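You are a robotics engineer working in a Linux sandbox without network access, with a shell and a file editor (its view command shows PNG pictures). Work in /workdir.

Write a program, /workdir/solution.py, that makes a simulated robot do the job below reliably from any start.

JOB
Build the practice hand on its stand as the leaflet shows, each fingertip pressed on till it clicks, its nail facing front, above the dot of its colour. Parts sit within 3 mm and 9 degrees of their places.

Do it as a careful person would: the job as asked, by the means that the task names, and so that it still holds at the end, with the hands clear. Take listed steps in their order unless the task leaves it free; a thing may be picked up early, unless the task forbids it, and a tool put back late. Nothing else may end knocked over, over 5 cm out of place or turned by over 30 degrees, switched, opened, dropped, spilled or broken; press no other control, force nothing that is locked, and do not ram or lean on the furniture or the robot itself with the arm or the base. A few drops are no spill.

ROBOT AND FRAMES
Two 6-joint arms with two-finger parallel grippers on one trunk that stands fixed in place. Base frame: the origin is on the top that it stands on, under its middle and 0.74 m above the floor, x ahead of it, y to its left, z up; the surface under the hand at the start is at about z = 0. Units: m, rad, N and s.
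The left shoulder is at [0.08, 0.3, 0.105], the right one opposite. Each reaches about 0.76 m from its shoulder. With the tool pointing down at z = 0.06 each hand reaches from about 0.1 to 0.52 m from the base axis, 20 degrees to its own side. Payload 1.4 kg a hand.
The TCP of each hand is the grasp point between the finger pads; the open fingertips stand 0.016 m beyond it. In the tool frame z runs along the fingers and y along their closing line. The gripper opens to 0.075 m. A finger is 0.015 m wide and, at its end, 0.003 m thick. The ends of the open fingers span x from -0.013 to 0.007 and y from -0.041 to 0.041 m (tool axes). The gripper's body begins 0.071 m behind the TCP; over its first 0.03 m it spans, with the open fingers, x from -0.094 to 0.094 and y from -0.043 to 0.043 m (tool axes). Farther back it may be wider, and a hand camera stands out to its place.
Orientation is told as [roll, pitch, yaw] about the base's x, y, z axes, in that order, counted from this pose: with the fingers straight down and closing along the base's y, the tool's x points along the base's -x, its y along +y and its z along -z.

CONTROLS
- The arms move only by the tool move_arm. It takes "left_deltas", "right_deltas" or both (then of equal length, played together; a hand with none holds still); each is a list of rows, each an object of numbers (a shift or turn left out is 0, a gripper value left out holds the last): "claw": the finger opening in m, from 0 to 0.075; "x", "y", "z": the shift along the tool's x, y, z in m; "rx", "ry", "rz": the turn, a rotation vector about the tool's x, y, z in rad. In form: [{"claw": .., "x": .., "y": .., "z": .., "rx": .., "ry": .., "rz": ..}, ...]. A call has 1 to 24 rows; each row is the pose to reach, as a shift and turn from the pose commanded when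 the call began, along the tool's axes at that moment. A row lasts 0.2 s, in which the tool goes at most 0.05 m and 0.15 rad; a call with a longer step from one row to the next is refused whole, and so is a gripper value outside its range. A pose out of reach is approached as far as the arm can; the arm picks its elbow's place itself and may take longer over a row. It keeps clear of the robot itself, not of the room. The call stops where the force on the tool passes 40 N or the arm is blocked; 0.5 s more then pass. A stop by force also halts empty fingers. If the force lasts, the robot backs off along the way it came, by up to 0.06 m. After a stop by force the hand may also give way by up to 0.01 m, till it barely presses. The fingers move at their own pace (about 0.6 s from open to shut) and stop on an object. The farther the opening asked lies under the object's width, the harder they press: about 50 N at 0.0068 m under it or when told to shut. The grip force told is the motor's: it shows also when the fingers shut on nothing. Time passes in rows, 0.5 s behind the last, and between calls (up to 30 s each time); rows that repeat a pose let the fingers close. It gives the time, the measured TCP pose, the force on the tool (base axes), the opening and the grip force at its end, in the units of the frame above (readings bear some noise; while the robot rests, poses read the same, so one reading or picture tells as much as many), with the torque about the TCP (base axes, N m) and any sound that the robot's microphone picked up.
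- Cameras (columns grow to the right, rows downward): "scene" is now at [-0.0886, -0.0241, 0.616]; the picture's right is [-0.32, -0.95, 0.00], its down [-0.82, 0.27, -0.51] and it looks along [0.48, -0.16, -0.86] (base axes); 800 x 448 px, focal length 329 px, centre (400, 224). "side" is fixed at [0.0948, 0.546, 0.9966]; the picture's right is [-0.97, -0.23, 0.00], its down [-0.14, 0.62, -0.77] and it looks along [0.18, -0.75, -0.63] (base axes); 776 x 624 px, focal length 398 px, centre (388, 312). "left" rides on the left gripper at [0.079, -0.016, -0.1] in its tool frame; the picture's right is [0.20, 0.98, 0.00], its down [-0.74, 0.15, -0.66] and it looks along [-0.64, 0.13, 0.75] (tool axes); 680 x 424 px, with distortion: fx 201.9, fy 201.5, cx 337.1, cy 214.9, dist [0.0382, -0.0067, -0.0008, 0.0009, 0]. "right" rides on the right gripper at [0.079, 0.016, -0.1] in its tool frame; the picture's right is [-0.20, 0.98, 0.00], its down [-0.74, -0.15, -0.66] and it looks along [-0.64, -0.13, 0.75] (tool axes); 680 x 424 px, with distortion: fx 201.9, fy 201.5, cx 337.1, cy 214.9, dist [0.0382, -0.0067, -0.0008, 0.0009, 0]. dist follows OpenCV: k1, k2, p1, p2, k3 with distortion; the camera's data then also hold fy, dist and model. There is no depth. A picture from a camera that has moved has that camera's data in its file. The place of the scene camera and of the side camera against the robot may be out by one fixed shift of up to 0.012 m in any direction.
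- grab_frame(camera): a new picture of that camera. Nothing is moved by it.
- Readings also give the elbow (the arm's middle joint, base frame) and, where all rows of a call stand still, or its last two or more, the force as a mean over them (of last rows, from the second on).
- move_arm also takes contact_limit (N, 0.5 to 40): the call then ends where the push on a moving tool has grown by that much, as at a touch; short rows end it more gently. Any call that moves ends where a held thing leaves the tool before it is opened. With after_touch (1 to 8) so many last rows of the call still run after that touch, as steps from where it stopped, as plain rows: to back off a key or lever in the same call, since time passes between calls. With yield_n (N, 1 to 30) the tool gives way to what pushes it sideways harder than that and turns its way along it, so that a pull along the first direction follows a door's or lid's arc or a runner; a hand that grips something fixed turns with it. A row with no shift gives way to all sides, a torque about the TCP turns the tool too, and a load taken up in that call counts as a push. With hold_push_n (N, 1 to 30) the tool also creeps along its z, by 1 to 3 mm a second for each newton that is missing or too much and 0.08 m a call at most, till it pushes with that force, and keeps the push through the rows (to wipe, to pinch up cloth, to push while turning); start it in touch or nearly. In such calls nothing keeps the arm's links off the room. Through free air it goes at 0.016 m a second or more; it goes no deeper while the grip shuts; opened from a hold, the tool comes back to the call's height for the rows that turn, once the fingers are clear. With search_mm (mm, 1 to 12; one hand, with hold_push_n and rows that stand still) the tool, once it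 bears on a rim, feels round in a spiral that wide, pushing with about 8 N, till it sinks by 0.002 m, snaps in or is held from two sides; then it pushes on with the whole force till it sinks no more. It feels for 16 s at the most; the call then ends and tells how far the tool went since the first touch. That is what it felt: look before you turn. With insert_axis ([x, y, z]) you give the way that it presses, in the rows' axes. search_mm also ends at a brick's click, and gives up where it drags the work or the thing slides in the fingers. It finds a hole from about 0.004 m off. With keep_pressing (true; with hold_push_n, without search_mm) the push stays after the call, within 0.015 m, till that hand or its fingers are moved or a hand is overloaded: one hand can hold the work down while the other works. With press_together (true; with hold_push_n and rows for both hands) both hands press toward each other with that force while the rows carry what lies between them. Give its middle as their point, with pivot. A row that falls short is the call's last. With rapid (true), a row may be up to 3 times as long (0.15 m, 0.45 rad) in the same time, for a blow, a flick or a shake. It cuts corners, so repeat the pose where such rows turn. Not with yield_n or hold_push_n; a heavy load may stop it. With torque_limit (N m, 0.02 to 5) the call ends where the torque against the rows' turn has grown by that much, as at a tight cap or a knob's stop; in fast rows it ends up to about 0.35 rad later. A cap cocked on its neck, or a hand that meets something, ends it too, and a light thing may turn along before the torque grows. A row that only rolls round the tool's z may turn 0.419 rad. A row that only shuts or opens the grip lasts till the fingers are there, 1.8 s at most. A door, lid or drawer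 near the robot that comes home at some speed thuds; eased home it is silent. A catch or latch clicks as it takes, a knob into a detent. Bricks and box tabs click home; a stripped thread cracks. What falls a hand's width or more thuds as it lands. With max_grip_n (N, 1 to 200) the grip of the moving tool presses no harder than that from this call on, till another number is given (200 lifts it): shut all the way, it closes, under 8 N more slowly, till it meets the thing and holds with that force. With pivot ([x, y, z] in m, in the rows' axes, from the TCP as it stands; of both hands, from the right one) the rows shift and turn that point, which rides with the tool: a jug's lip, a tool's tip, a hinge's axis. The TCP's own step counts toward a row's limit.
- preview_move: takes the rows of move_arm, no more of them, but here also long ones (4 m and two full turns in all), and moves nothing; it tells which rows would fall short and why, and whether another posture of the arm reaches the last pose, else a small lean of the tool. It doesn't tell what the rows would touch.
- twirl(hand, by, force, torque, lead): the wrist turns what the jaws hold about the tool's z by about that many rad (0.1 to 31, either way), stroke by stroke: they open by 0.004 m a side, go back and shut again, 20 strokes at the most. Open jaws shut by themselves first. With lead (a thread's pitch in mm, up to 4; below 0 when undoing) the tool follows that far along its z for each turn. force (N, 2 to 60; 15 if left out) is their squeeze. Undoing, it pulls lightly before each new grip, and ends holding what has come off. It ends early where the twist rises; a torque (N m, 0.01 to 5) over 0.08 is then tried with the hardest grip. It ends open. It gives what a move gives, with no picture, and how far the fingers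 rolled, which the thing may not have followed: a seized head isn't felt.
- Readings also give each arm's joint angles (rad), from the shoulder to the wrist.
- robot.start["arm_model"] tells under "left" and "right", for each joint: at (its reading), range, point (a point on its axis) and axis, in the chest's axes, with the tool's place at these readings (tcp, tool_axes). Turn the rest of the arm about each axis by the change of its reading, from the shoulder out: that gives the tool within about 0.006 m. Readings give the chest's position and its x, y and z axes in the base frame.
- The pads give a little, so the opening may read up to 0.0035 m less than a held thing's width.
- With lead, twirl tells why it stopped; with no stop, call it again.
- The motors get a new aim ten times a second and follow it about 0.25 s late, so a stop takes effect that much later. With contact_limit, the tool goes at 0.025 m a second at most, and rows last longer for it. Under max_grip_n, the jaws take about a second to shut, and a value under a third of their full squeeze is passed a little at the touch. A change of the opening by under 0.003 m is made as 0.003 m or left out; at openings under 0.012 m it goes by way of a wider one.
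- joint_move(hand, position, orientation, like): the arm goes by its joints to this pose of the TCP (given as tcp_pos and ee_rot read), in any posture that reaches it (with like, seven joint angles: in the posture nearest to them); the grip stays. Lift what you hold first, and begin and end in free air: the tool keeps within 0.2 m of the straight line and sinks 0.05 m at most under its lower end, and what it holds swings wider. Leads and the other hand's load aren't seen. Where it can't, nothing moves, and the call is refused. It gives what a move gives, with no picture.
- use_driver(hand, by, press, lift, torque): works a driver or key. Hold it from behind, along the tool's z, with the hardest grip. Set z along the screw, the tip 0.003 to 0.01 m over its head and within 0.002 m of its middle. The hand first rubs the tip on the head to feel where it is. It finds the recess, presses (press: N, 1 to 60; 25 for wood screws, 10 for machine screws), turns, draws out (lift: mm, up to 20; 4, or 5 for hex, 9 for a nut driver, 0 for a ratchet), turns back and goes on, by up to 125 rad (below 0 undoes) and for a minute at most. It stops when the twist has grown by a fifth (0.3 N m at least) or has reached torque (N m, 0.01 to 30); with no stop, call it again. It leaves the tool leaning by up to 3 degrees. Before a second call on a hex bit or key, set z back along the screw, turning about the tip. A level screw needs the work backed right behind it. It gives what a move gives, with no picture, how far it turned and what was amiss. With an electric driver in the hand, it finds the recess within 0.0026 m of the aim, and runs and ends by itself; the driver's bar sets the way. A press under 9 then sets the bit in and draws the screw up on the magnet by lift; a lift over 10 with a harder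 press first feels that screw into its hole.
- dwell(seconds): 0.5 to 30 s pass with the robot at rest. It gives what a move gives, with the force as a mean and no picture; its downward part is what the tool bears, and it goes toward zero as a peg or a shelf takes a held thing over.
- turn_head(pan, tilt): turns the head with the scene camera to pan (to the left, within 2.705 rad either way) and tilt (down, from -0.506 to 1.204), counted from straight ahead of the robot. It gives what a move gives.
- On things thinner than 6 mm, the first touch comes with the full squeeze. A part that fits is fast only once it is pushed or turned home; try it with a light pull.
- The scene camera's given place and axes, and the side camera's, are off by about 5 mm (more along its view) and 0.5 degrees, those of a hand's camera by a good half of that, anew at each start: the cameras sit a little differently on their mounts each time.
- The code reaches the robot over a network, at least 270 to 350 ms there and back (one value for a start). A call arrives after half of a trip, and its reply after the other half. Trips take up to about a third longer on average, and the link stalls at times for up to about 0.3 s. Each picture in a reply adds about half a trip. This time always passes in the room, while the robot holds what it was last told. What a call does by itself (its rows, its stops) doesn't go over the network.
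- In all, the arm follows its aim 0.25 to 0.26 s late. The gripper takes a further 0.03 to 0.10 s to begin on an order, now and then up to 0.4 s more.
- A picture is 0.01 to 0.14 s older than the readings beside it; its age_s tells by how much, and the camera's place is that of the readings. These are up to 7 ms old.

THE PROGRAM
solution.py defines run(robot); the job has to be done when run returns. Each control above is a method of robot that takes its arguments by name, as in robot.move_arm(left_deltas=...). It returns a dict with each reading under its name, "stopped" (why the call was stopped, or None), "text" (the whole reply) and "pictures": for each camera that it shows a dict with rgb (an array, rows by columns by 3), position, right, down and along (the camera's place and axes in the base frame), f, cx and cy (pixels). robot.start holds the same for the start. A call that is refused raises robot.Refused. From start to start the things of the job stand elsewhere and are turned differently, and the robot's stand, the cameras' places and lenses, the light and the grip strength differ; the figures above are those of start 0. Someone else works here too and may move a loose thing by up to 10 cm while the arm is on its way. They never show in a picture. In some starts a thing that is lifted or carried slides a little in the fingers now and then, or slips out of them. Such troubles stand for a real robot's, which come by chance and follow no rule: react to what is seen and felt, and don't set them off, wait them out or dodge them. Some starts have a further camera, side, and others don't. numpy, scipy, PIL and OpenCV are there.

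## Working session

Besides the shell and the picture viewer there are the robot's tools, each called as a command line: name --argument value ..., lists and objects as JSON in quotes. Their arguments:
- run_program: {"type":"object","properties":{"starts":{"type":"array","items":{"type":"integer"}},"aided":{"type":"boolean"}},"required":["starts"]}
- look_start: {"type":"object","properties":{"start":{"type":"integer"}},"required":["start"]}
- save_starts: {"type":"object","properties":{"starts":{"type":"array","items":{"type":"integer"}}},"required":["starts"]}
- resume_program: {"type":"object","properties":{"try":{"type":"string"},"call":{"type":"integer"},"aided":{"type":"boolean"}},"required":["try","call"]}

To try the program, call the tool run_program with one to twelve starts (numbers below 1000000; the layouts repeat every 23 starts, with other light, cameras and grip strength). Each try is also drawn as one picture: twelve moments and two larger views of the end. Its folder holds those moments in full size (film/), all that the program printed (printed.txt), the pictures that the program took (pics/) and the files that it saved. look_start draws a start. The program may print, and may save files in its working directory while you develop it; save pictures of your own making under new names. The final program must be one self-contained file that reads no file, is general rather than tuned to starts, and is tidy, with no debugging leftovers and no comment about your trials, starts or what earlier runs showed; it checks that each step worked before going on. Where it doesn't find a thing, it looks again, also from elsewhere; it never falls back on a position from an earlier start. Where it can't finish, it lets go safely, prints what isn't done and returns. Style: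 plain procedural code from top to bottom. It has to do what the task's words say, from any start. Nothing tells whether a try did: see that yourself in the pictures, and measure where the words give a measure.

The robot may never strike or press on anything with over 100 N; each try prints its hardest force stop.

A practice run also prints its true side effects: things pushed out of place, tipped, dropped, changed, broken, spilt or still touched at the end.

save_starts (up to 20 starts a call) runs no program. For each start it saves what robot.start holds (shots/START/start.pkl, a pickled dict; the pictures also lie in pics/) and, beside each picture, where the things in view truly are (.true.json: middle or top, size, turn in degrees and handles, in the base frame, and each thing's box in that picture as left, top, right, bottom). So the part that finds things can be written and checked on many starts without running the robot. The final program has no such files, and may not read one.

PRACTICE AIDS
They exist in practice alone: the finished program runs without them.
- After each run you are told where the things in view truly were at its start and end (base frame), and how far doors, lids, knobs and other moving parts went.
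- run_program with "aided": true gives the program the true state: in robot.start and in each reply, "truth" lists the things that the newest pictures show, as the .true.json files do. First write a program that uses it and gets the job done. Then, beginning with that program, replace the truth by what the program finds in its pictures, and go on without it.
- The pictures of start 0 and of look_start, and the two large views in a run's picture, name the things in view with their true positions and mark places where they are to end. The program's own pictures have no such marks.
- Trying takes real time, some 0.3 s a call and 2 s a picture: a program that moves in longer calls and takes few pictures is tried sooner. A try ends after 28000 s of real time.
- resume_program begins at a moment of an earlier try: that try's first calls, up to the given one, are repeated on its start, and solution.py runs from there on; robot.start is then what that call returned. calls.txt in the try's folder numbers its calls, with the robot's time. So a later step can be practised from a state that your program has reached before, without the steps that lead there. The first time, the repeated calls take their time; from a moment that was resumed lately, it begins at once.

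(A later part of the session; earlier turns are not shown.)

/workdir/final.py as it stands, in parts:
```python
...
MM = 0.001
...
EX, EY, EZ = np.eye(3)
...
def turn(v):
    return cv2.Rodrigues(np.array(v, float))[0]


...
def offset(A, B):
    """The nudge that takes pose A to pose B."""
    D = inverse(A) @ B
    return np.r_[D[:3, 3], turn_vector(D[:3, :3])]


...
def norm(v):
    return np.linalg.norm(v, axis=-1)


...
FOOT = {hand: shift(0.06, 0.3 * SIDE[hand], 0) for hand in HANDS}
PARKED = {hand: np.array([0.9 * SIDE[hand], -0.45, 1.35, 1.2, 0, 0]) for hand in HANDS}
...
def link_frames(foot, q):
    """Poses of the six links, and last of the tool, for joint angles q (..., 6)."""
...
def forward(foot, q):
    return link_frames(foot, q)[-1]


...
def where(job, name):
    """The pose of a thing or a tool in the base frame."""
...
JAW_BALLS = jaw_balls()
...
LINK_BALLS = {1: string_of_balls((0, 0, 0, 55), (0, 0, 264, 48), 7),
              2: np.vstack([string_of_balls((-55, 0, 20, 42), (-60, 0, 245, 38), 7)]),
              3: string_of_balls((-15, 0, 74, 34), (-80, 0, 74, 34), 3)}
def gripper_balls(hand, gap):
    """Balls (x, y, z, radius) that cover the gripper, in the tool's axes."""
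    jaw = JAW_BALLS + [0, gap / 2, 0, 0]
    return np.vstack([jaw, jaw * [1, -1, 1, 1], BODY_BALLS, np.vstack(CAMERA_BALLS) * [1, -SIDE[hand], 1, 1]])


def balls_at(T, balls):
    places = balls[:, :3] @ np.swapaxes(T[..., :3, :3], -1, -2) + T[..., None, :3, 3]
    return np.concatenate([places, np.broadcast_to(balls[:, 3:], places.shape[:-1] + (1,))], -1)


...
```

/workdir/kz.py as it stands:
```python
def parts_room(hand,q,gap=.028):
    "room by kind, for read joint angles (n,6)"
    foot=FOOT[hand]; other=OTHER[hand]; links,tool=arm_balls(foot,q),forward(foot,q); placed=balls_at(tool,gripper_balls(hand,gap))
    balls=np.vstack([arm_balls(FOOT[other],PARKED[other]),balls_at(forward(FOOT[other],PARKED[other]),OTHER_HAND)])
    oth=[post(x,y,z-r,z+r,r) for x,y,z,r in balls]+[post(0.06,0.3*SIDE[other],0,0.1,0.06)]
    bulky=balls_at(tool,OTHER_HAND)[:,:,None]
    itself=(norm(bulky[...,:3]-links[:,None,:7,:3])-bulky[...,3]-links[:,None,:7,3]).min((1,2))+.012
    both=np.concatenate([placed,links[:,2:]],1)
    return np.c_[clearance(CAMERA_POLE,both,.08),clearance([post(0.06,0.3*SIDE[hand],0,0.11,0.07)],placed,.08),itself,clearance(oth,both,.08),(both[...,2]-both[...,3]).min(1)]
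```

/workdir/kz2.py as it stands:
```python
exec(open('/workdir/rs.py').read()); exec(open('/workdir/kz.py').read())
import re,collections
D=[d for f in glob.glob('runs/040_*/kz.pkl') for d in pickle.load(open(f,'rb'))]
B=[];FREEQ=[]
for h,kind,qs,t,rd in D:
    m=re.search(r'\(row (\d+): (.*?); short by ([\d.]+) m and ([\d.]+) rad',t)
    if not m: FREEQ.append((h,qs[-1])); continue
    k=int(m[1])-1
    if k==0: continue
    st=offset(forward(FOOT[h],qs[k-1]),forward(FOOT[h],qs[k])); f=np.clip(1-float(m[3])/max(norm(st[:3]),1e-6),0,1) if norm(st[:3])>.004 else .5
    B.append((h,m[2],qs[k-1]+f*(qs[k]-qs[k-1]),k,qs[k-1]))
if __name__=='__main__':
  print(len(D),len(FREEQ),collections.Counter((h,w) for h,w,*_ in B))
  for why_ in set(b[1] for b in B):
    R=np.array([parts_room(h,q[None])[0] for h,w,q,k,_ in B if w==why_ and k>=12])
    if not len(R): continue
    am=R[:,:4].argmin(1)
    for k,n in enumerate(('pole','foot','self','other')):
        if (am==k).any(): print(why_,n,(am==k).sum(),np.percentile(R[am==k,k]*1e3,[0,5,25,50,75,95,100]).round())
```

View /workdir/runs/041_start17/film.png

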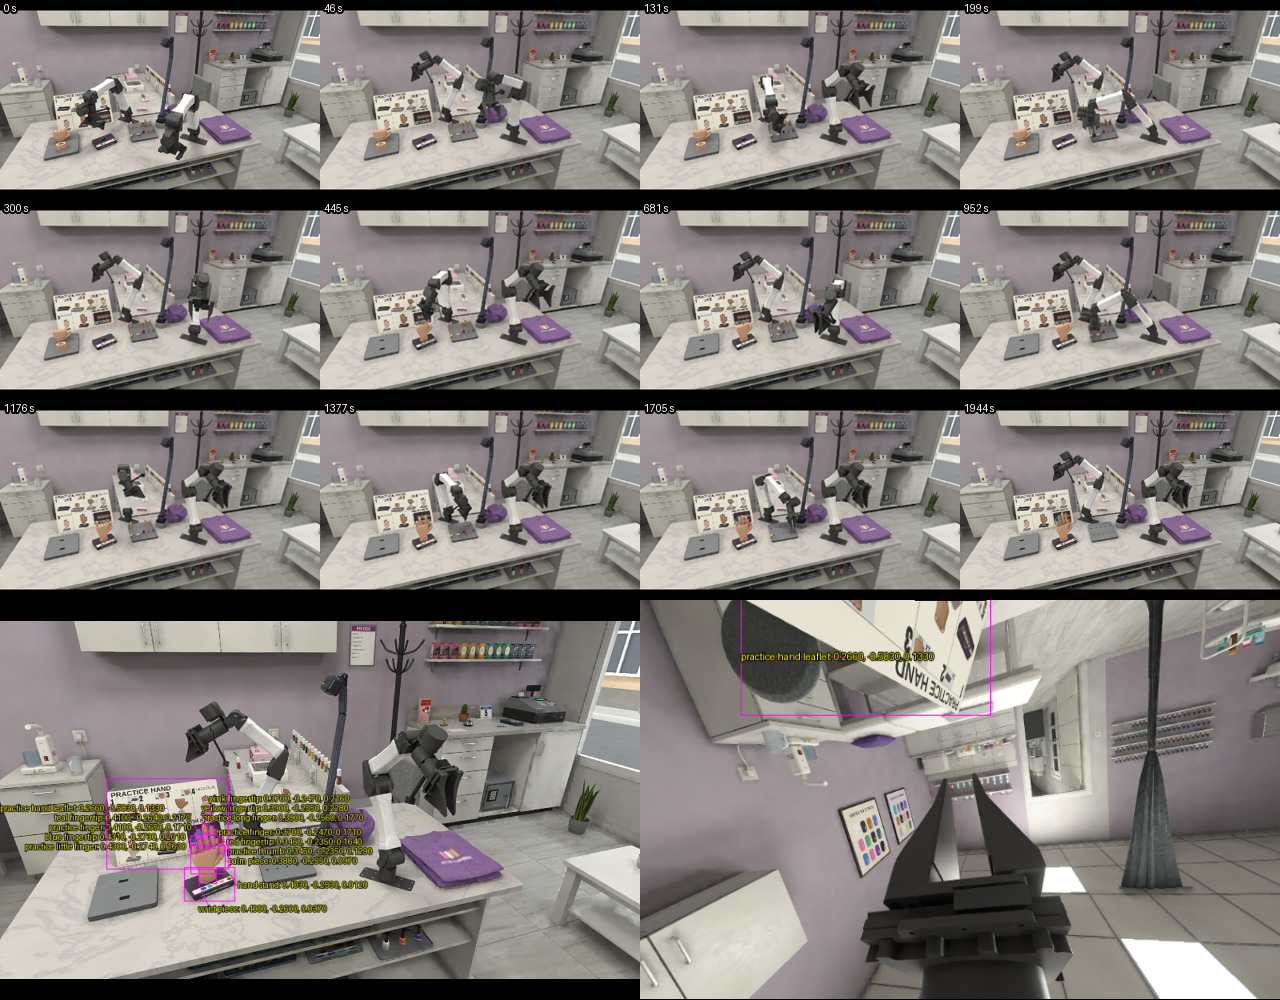

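```bash
cd /workdir && export OMP_NUM_THREADS=1 OPENBLAS_NUM_THREADS=1 && cat > kz3.py <<'EOF'
__name__='x'
exec(open('/workdir/kz2.py').read())
import re
# how the shortfall grows over following rows
n=0
for h,kind,qs,t,rd in D:
    if 'would meet' in t and n<12:
        print(h,kind,t[:600]); n+=1
sh=np.array([[float(x) for x in re.search(r'short by ([\d.]+) m and ([\d.]+) rad',t).groups()] for h,kind,qs,t,rd in D if 'would meet' in t])
print(np.percentile(sh,[0,5,25,50,75,95,100],axis=0))
print(D[10][4], D[-10][4])
EOF
python3 kz3.py; grep -n "short" runs/041_start1[79]/calls.txt | cut -c1-300 | head -5; head -c 1500 runs/041_start17/calls.txt
```

```text
right 1 right hand would fall short: row 23, 24 (row 23: the arm would meet the robot's body; short by 0.009 m and 0.052 rad; no clear posture reaches the last pose from here; it does with the tool turned by [0.157, 0.105, -0.175] rad about the base axes)
right 1 right hand would fall short: row 18 (row 18: the arm would meet the robot's body; short by 0.005 m and 5.096 rad; another posture of the arm reaches the last pose)
right 1 right hand would fall short: row 24 (row 24: the arm would meet the robot's body; short by 0.008 m and 0.052 rad; no clear posture reaches the last pose from here; it does with the tool turned by [0.14, 0.087, 0.209] rad about the base axes)
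left 0 left hand would fall short: row 21, 22, 23, 24 (row 21: the arm would meet the robot's body; short by 0.004 m and 0.017 rad; no clear posture reaches the last pose from here; it does with the tool turned by [-0.087, -0.489, -0.14] rad about the base axes)
left 3 left hand would fall short: row 17, 18, 19, 20, 21, 22, 23, 24 (row 17: the arm would meet the other arm; short by 0.009 m and 0.035 rad; no clear posture reaches the last pose from here; it does with the tool turned by [-0.262, -0.017, 0.035] rad about the base axes)
right 3 right hand would fall short: row 23, 24 (row 23: the arm would meet the other arm; short by 0.008 m and 0.017 rad; no clear posture reaches the last pose from here; it does with the tool turned by [0.07, 0.192, 0.157] rad about the base axes)
right 0 right hand would fall short: row 17, 18, 19, 20, 21, 22, 23, 24 (row 17: the arm would meet the robot's body; short by 0.004 m and 0.017 rad; another posture of the arm reaches the last pose)
right 1 right hand would fall short: row 24 (row 24: the arm would meet the robot's body; short by 0.004 m and 0.017 rad; no clear posture reaches the last pose from here; it does with the tool turned by [-0.14, 0.035, -0.209] rad about the base axes)
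right 1 right hand would fall short: row 22, 23, 24 (row 22: the arm would meet the robot's body; short by 0.004 m and 0.017 rad; no clear posture reaches the last pose from here)
right 1 right hand would fall short: row 19, 20, 21, 22, 23, 24 (row 19: the arm would meet the robot's body; short by 0.004 m and 4.8 rad; no clear posture reaches the last pose from here; it does with the tool turned by [-0.209, -0.087, -0.14] rad about the base axes)
right 1 right hand would fall short: row 23, 24 (row 23: the arm would meet the robot's body; short by 0.005 m and 0.017 rad; no clear posture reaches the last pose from here; it does with the tool turned by [-0.175, 0.07, 0.192] rad about the base axes)
left 1 left hand would fall short: row 20, 21, 22, 23, 24 (row 20: the arm would meet the robot's body; short by 0.007 m and 0.035 rad; no clear posture reaches the last pose from here; it does with the tool turned by [-0.017, 0.14, -0.227] rad about the base axes)
[[0.001 0.   ]
 [0.003 0.   ]
 [0.005 0.017]
 [0.007 0.017]
 [0.01  0.052]
 [0.035 5.525]
 [0.082 6.248]]
{'left': array([ 0.905, -0.45 ,  1.349,  1.191, -0.006,  0.015]), 'right': array([-0.903, -0.455,  1.356,  1.187,  0.011, -0.003])} {'left': array([ 0.897, -0.455,  1.348,  1.191, -0.019, -0.001]), 'right': array([-0.896, -0.457,  1.358,  1.182, -0.008, -0.002])}
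1 0.9 s joint_move
2 4.6 s move_arm
3 8.8 s move_arm
4 9.9 s joint_move
5 13.5 s move_arm
6 17.9 s move_arm
7 23.6 s move_arm
8 24.0 s grab_frame
9 27.2 s move_arm
10 27.6 s grab_frame
11 30.8 s move_arm
12 31.2 s grab_frame
13 34.4 s move_arm
14 34.8 s grab_frame
15 40.6 s move_arm
16 46.3 s move_arm
17 46.7 s grab_frame
18 50.5 s move_arm
19 50.9 s grab_frame
20 56.7 s move_arm
21 58.0 s move_arm
22 63.6 s move_arm
23 63.9 s grab_frame
24 67.1 s move_arm
25 67.5 s grab_frame
26 70.7 s move_arm
27 71.0 s grab_frame
28 74.2 s move_arm
29 74.5 s grab_frame
30 80.4 s move_arm
31 85.8 s move_arm
32 86.1 s grab_frame
33 89.9 s move_arm
34 90.2 s grab_frame
35 96.0 s move_arm
36 97.2 s move_arm
37 120.0 s move_arm
38 123.2 s move_arm
39 123.6 s grab_frame
40 125.4 s move_arm
41 131.2 s move_arm
42 132.7 s move_arm
43 133.1 s grab_frame
44 138.2 s move_arm
45 138.6 s grab_frame
46 144.5 s move_arm
47 147.2 s move_arm
48 147.5 s grab_frame
49 161.6 s move_arm
50 163.1 s move_arm
51 168.8 s move_arm
52 171.4 s move_arm
53 171.8 s grab_frame
54 176.9 s move_arm
55 177.2 s grab_frame
56 179.9 s move_arm
57 185.6 s move_arm
58 188.7 s move_arm
59 189.1 s grab_frame
60 195.0 s move_arm
61 199.2 s move_arm
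62 199.6 s grab_frame
63 217.2 s move_arm
64 222.9 s move_arm
65 224.3 s move_arm
66 231.4 s move_arm
67 237.1 s move_arm
68 239.8 s move_arm
69 240.9 s joint_move
70 243.1 s move_arm
71 249.4 s move_arm
72 254.4 s move_arm
73 254.8 s grab_frame
74 258.4 s move_arm
75 258.7 s grab_frame
```

```bash
cd /workdir && export OMP_NUM_THREADS=1 OPENBLAS_NUM_THREADS=1 && cat > kz4.py <<'EOF'
__name__='x'
exec(open('/workdir/kz2.py').read())
from scipy.optimize import least_squares
# samples: (hand,q,label) label 0 boundary body, 1 boundary other arm, 2 free
S=[]
for h,kind,qs,t,rd in D:
    m=re.search(r'\(row (\d+): (.*?); short by ([\d.]+) m and ([\d.]+) rad',t)
    if not m: S.append((h,qs[-1],2)); continue
    k=int(m[1])-1
    if 'would meet' in m[2] and k>=12 and float(m[3])<.016 and float(m[4])<.2:
        st=offset(forward(FOOT[h],qs[k-1]),forward(FOOT[h],qs[k])); f=np.clip(1-float(m[3])/max(norm(st[:3]),1e-6),0,1) if norm(st[:3])>.004 else .5
        S.append((h,qs[k-1]+f*(qs[k]-qs[k-1]),int('other' in m[2])))
# mirror everything to the right arm
MQ=np.array([-1,1,1,1,-1,-1])
Q=np.array([q if h=='right' else q*MQ for h,q,l in S]); L=np.array([l for *_,l in S])
print(np.bincount(L))
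FR=link_frames(FOOT['right'],Q); FO=link_frames(FOOT['left'],PARKED['left'])
def segdist(a,b,c,d):
    u,v,w=b-a,d-c,a-c
    A,Bb,C,Dd,E=(u*u).sum(-1)+1e-12,(u*v).sum(-1),(v*v).sum(-1)+1e-12,(u*w).sum(-1),(v*w).sum(-1)
    s=np.clip((Bb*E-C*Dd)/np.maximum(A*C-Bb*Bb,1e-14),0,1); t=np.clip((Bb*s+E)/C,0,1); s=np.clip((Bb*t-Dd)/A,0,1)
    return norm(w+s[...,None]*u-t[...,None]*v)
def at(F,p): return F[...,:3,:3]@p+F[...,:3,3]
def ends(F,c,mir=False):
    m=np.array([1,-1 if mir else 1,1]); return at(F,c[:3]*MM*m),at(F,c[3:6]*MM*m),c[6]*MM
def rooms(M,rows=slice(None)):
    mov=[(k,n,ends(FR[k][rows],c)) for k in (6,4,3,2,1) for n,c in enumerate(M.get(k,[]))]
    fix=[('pole',n,ends(np.eye(4),c)) for n,c in enumerate(M['pole'])]+[('foot',n,ends(FOOT['right'],c)) for n,c in enumerate(M['foot'])]
    oth=[('o%d'%k,n,ends(FO[k],c,True)) for k in (6,4,3,2,1,0) for n,c in enumerate(M.get(k,[]))]+[('ofoot',n,ends(FOOT['left'],c,True)) for n,c in enumerate(M['foot'])]
    own=[('s%d'%k,n,ends(FR[k][rows],c)) for k in (0,1) for n,c in enumerate(M.get(k,[]))]
    out={}
    for k,n,(a,b,r) in mov:
        for t,j,(c,d,s) in fix+oth+own:
            if t[0]=='s' and k<4: continue
            if t=='foot' and k<3: continue
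            if k==1 and t!='pole' : continue
            out[(k,n,t,j)]=segdist(a,b,c,d)-r-s
    return out
M0={6:[(0,20,0,-30,25,-60,18),(0,-20,0,-30,-25,-60,18),(-86,-40,-79,-86,40,-79,16),(-10,-40,-79,-10,40,-79,16),(-44,0,-100,-44,0,-180,38),(85,-10,-113,85,40,-113,26),(-15,0,-135,65,16,-120,12)],
    3:[(-15,0,74,-80,0,74,36)],2:[(-55,0,20,-60,0,245,40),(0,-30,0,0,30,0,40)],1:[(0,0,0,0,0,264,46),(0,-30,0,0,30,0,45)],0:[(0,0,-50,0,0,0,50)],
    'foot':[(0,-70,10,0,70,10,35),(0,0,10,0,0,40,50)],'pole':[(0,0,0,0,0,40,50),(0,0,0,-120,0,550,40)]}
def pack(M): return np.concatenate([np.array(M[k],float).ravel() for k in M0])
def unpack(x):
    M={};i=0
    for k in M0: n=len(M0[k])*7; M[k]=x[i:i+n].reshape(-1,7); i+=n
    return M
def resid(M,rows,soft):
    R=rooms(M,rows); keys=list(R); V=np.array([R[k] for k in keys]); l=L[rows]
    m=V.min(0); m=m-soft*np.log(np.exp(-(V-m)/soft).sum(0)) if soft else m
    return np.where(l==2,np.minimum(m+.003,0),m)*1e3,keys,V
def fit(x,soft,n,prior=.05):
    r,keys,V=resid(unpack(x),slice(None),0); rows=np.flatnonzero((L<2)|(V.min(0)<.012))
    x0=pack(M0)
    f=lambda x:np.r_[resid(unpack(x),rows,soft)[0],prior*(x-x0)]
    s=least_squares(f,x,loss='soft_l1',f_scale=3,max_nfev=n,diff_step=None,x_scale=1.0)
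    return s.x
def report(x):
    M=unpack(x); r,keys,V=resid(M,slice(None),0)
    print('boundary',np.percentile(r[L<2],[0,1,5,25,50,75,95,99,100]).round(1),'free',np.percentile(r[L==2],[0,1,5,10]).round(1))
    for k in M: print(k,M[k].round().astype(int).tolist())
    c=collections.defaultdict(list)
    for i in np.flatnonzero(L<2): k=keys[V[:,i].argmin()]; c[(k[0],k[2],int(L[i]))].append(r[i])
    print({k:(len(v),round(float(np.mean(v)),1),round(float(np.std(v)),1)) for k,v in sorted(c.items(),key=str)})
EOF
cat > kz5.py <<'EOF'
exec(open('/workdir/kz4.py').read())
x=pack(M0); report(x); t0=time.time()
for soft,n in ((.004,8),(.002,8),(.001,8)):
    x=fit(x,soft,n); report(x); print(time.time()-t0,flush=True); pickle.dump((M0,x),open('kzfit.pkl','wb'))
EOF
timeout 570 python3 kz5.py
```

```text
[ 786  622 2540]
boundary [-50.3 -39.  -28.7 -14.4  -5.2   8.3  26.2  37.   48.1] free [-47.6 -36.7 -26.5 -20.9]
6 [[0, 20, 0, -30, 25, -60, 18], [0, -20, 0, -30, -25, -60, 18], [-86, -40, -79, -86, 40, -79, 16], [-10, -40, -79, -10, 40, -79, 16], [-44, 0, -100, -44, 0, -180, 38], [85, -10, -113, 85, 40, -113, 26], [-15, 0, -135, 65, 16, -120, 12]]
3 [[-15, 0, 74, -80, 0, 74, 36]]
2 [[-55, 0, 20, -60, 0, 245, 40], [0, -30, 0, 0, 30, 0, 40]]
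1 [[0, 0, 0, 0, 0, 264, 46], [0, -30, 0, 0, 30, 0, 45]]
0 [[0, 0, -50, 0, 0, 0, 50]]
foot [[0, -70, 10, 0, 70, 10, 35], [0, 0, 10, 0, 0, 40, 50]]
pole [[0, 0, 0, 0, 0, 40, 50], [0, 0, 0, -120, 0, 550, 40]]
{(2, 'pole', 0): (1, 21.7, 0.0), (3, 'o1', 0): (4, 12.5, 4.3), (3, 'o1', 1): (28, -9.9, 7.6), (3, 'o2', 1): (94, 6.1, 16.9), (3, 'pole', 0): (1, 24.9, 0.0), (6, 'foot', 0): (137, 3.0, 11.6), (6, 'o0', 0): (2, 0.6, 0.9), (6, 'o0', 1): (1, -26.2, 0.0), (6, 'o1', 0): (24, -3.4, 13.2), (6, 'o1', 1): (153, -13.2, 9.9), (6, 'o2', 1): (322, 8.4, 16.4), (6, 'o6', 1): (6, -12.7, 4.5), (6, 'ofoot', 0): (22, 14.3, 8.4), (6, 'pole', 0): (100, -11.2, 11.6), (6, 'pole', 1): (18, 14.5, 16.1), (6, 's0', 0): (10, -4.6, 8.4), (6, 's1', 0): (485, -10.9, 14.4)}
boundary [-27.1 -13.7  -7.1  -2.6   0.1   2.4   5.8   9.5  18.8] free [-24.2  -7.   -0.6   0. ]
6 [[-1, 10, 5, -47, 25, -55, -2], [-2, -14, 6, -47, -26, -49, -4], [-74, -25, -67, -75, 23, -65, 7], [-8, -25, -71, -5, 25, -56, 6], [-73, 5, -85, -43, 0, -191, 14], [80, 23, -112, 81, 16, -112, 5], [-17, 2, -125, 76, 12, -110, -1]]
3 [[-13, 7, 52, -81, 10, 75, 8]]
2 [[-53, 41, 24, -83, -38, 240, 59], [7, -28, 2, -19, 28, 10, 58]]
1 [[11, -4, -7, -7, 12, 268, 50], [-3, -44, 21, -3, 36, -4, 36]]
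0 [[5, 6, -30, 14, 8, 4, 60]]
foot [[4, -75, 38, 4, 75, 43, 52], [-25, -1, 10, 11, -2, 41, 32]]
pole [[-7, -6, 1, 3, 0, 35, 64], [30, 2, 7, -162, -12, 539, 39]]
{(2, 'o2', 1): (26, 2.9, 5.4), (2, 'pole', 0): (1, -26.4, 0.0), (2, 'pole', 1): (1, -1.6, 0.0), (3, 'o0', 1): (1, -6.1, 0.0), (3, 'o1', 1): (22, -0.4, 3.1), (3, 'o2', 1): (134, 0.1, 3.2), (3, 'ofoot', 0): (1, 0.9, 0.0), (6, 'foot', 0): (372, -0.3, 4.3), (6, 'o0', 0): (2, -4.1, 1.1), (6, 'o0', 1): (26, 0.6, 3.6), (6, 'o1', 1): (100, 0.9, 4.0), (6, 'o2', 1): (307, -1.3, 5.2), (6, 'ofoot', 0): (51, 0.4, 3.4), (6, 'ofoot', 1): (5, -5.0, 4.7), (6, 'pole', 0): (97, 0.1, 3.9), (6, 's0', 0): (45, -0.5, 3.2), (6, 's1', 0): (217, -0.3, 3.6)}
60.26944923400879
boundary [-26.8 -11.3  -5.2  -1.5   0.4   2.3   5.3   9.5  20. ] free [-25.3  -3.5   0.    0. ]
6 [[1, 13, 10, -49, 28, -46, -14], [1, -13, 7, -52, -25, -46, -12], [-74, -25, -66, -77, 25, -66, -1], [-8, -28, -66, -5, 25, -57, -3], [-65, 1, -97, -41, 1, -186, 7], [85, 22, -112, 88, 17, -111, -8], [-15, 11, -144, 76, 16, -95, -15]]
3 [[-16, 6, 41, -76, 3, 74, 8]]
2 [[-52, 41, 21, -75, -40, 206, 67], [20, -21, 10, -1, 25, 2, 61]]
1 [[8, -7, 0, -6, 13, 271, 58], [5, -17, 15, 0, 45, 2, 37]]
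0 [[3, 4, -16, 15, 0, -1, 74]]
foot [[4, -73, 39, 4, 76, 41, 60], [-23, -1, 10, 10, -2, 41, 33]]
pole [[-21, -8, 7, 4, 1, 28, 72], [32, 0, 8, -196, -2, 526, 51]]
{(2, 'o2', 1): (14, 4.6, 3.5), (2, 'pole', 0): (1, -26.8, 0.0), (2, 'pole', 1): (1, -0.9, 0.0), (3, 'o0', 1): (1, -3.3, 0.0), (3, 'o1', 1): (22, -0.2, 3.1), (3, 'o2', 1): (153, 0.2, 3.3), (3, 'ofoot', 0): (1, 2.3, 0.0), (6, 'foot', 0): (375, 0.1, 4.0), (6, 'o0', 0): (3, 0.6, 0.8), (6, 'o0', 1): (25, 0.5, 3.9), (6, 'o1', 1): (98, 0.4, 3.3), (6, 'o2', 1): (304, -0.2, 4.2), (6, 'ofoot', 0): (50, 0.5, 2.9), (6, 'ofoot', 1): (4, -2.6, 3.1), (6, 'pole', 0): (97, 1.1, 4.0), (6, 's0', 0): (224, 0.2, 2.4), (6, 's1', 0): (35, 2.4, 2.3)}
111.94104719161987
boundary [-20.8 -10.   -5.5  -1.6   0.2   1.8   4.8   7.6  14.5] free [-19.3  -2.5   0.    0. ]
6 [[1, 13, 10, -53, 28, -50, -8], [1, -13, 7, -50, -24, -43, -7], [-73, -24, -65, -76, 25, -68, 6], [-7, -27, -64, -6, 25, -57, 4], [-66, 0, -97, -41, 1, -183, 13], [88, 25, -114, 91, 14, -111, -6], [-16, 3, -134, 79, 19, -103, -4]]
3 [[23, 17, -53, -78, 5, 77, 9]]
2 [[-51, 39, 24, -100, -68, 193, 65], [24, -10, 4, -2, 21, 0, 58]]
1 [[11, -8, 25, -11, 18, 287, 52], [0, -30, 0, 3, 54, 4, 24]]
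0 [[8, 8, -8, 17, 1, -1, 66]]
foot [[5, -72, 40, 5, 76, 40, 54], [1, 0, 10, 0, 0, 40, 50]]
pole [[-8, -8, 30, 7, 4, 30, 63], [25, 0, 24, -183, -4, 533, 45]]
{(2, 'pole', 0): (1, -20.8, 0.0), (3, 'o0', 1): (1, -6.6, 0.0), (3, 'o1', 1): (25, -0.3, 3.3), (3, 'o2', 1): (169, -0.1, 3.0), (3, 'ofoot', 0): (1, 2.3, 0.0), (6, 'foot', 0): (374, 0.1, 3.9), (6, 'o0', 0): (4, 1.2, 0.9), (6, 'o0', 1): (33, 0.1, 2.9), (6, 'o1', 1): (89, 0.1, 3.3), (6, 'o2', 1): (300, -0.4, 3.3), (6, 'ofoot', 0): (49, 0.4, 2.9), (6, 'ofoot', 1): (5, -3.0, 2.9), (6, 'pole', 0): (97, 0.0, 3.2), (6, 's0', 0): (211, 0.2, 2.3), (6, 's1', 0): (49, 0.5, 1.7)}
162.1896641254425
```

```bash
cd /workdir && export OMP_NUM_THREADS=1 OPENBLAS_NUM_THREADS=1 && cat > kz6.py <<'EOF'
exec(open('/workdir/kz4.py').read())
GB=gripper_balls('right',.028); GB=GB[np.r_[np.arange(0,2*len(JAW_BALLS),3),np.arange(2*len(JAW_BALLS),len(GB))]]
PG=balls_at(FR[6],GB); P3=balls_at(FR[3],LINK_BALLS[3]); P2=balls_at(FR[2],LINK_BALLS[2])
def local(F,P): return np.concatenate([np.einsum('...ji,...nj->...ni',F[...,:3,:3]*np.ones((len(P),1,1)),P[...,:3]-(F[...,:3,3]*np.ones((len(P),1)))[:,None]),P[...,3:]],-1)
ALLP=np.concatenate([PG,P3],1)
LOC={'foot':[local(FOOT['right'],PG),local(FOOT['left'],ALLP)],'pole':[np.concatenate([ALLP,P2],1)],
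     0:[local(FR[0],PG),local(FO[0],ALLP)],1:[local(FR[1],PG),local(FO[1],ALLP)],2:[local(FO[2],ALLP)]}
def box(P,c):
    c=np.array(c)*MM; p=P[...,:3]-c[:3]
    if len(c)>7: p=p@turn(EY*c[7])
    d=abs(p)-c[3:6]; return (norm(np.maximum(d,0))+np.minimum(d.max(-1),0)-c[6]-P[...,3]).min(-1)
B0=[('foot',(0,0,10,36,100,10,15)),('foot',(0,0,35,35,35,35,15)),(0,(10,0,-10,35,35,35,15)),(1,(0,0,132,30,35,160,15)),(2,(-35,0,120,50,35,150,15)),('pole',(0,0,20,30,30,20,20)),('pole',(-70,0,280,5,5,280,35,-300))]
from scipy.optimize import least_squares
def vals(Bs,rows): return [np.min([box(P[rows],c) for P in LOC[k]],0) for k,c in Bs]
Bs=list(B0); allr=np.arange(len(L))
for it in range(5):
    V=np.array(vals(Bs,allr))
    for j,(k,c) in enumerate(Bs):
        others=np.delete(V,j,0).min(0); rows=np.flatnonzero((V[j]<.03)&((L==2)|(V[j]<others+.012)))
        def f(x):
            m=np.minimum(vals([(k,x)],rows)[0],others[rows]); return np.r_[np.where(L[rows]==2,np.minimum(m+.003,0),m)*1e3,.05*(x-B0[j][1])]
        Bs[j]=(k,least_squares(f,np.array(c,float),loss='soft_l1',f_scale=3,max_nfev=12).x); V[j]=vals([Bs[j]],allr)[0]
    r=V.min(0)*1e3; print('boundary',np.percentile(r[L<2],[0,1,5,25,50,75,95,99,100]).round(1),'free',np.percentile(r[L==2],[0,1,5,10]).round(1))
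for j,(k,c) in enumerate(Bs): s=(L<2)&(V.argmin(0)==j); print(k,c.round(),s.sum(),r[s].mean().round(1),r[s].std().round(1))
pickle.dump(Bs,open('kzbox.pkl','wb'))
EOF
time timeout 570 python3 kz6.py
```

```text
[ 786  622 2540]
boundary [-22.3 -16.7 -11.2  -3.1   1.5   6.7  11.7  17.5  27.3] free [-20.9 -10.9  -5.4  -2.1]
boundary [-25.7 -18.2 -11.2  -3.3   0.7   4.8  10.3  16.8  23. ] free [-24.2 -10.8  -5.4  -2.2]
boundary [-25.7 -17.9 -11.1  -3.2   0.6   4.8  10.1  16.1  23.1] free [-24.2 -10.7  -5.5  -2.1]
boundary [-25.7 -17.8 -11.2  -3.2   0.6   4.8  10.1  15.9  22.3] free [-24.2 -10.7  -5.6  -2.2]
boundary [-25.8 -17.7 -11.2  -3.3   0.6   4.7  10.1  15.9  22.7] free [-24.3 -10.7  -5.5  -2.1]
foot [  6.   2.  49.  39. 113.   3.  -1.] 407 -0.5 6.3
foot [-1.  2. 45. 34. 37. 45.  5.] 39 1.5 6.1
0 [ 11.  -3. -17.  36.  42.  33. -10.] 22 1.9 4.2
1 [  3.  -0. 171. -20. -13. 163.  59.] 432 1.6 6.1
2 [-48. -80. 130.  31.   2. 140.  -6.] 410 -0.0 7.5
pole [-11.   2.  35.  19.  12. -24.  50.] 32 -0.4 5.5
pole [ -67.    1.  285.  -22.  -10.  277.   37. -392.] 66 1.7 5.6
real	1m4.546s
user	0m58.395s
sys	0m4.895s
```

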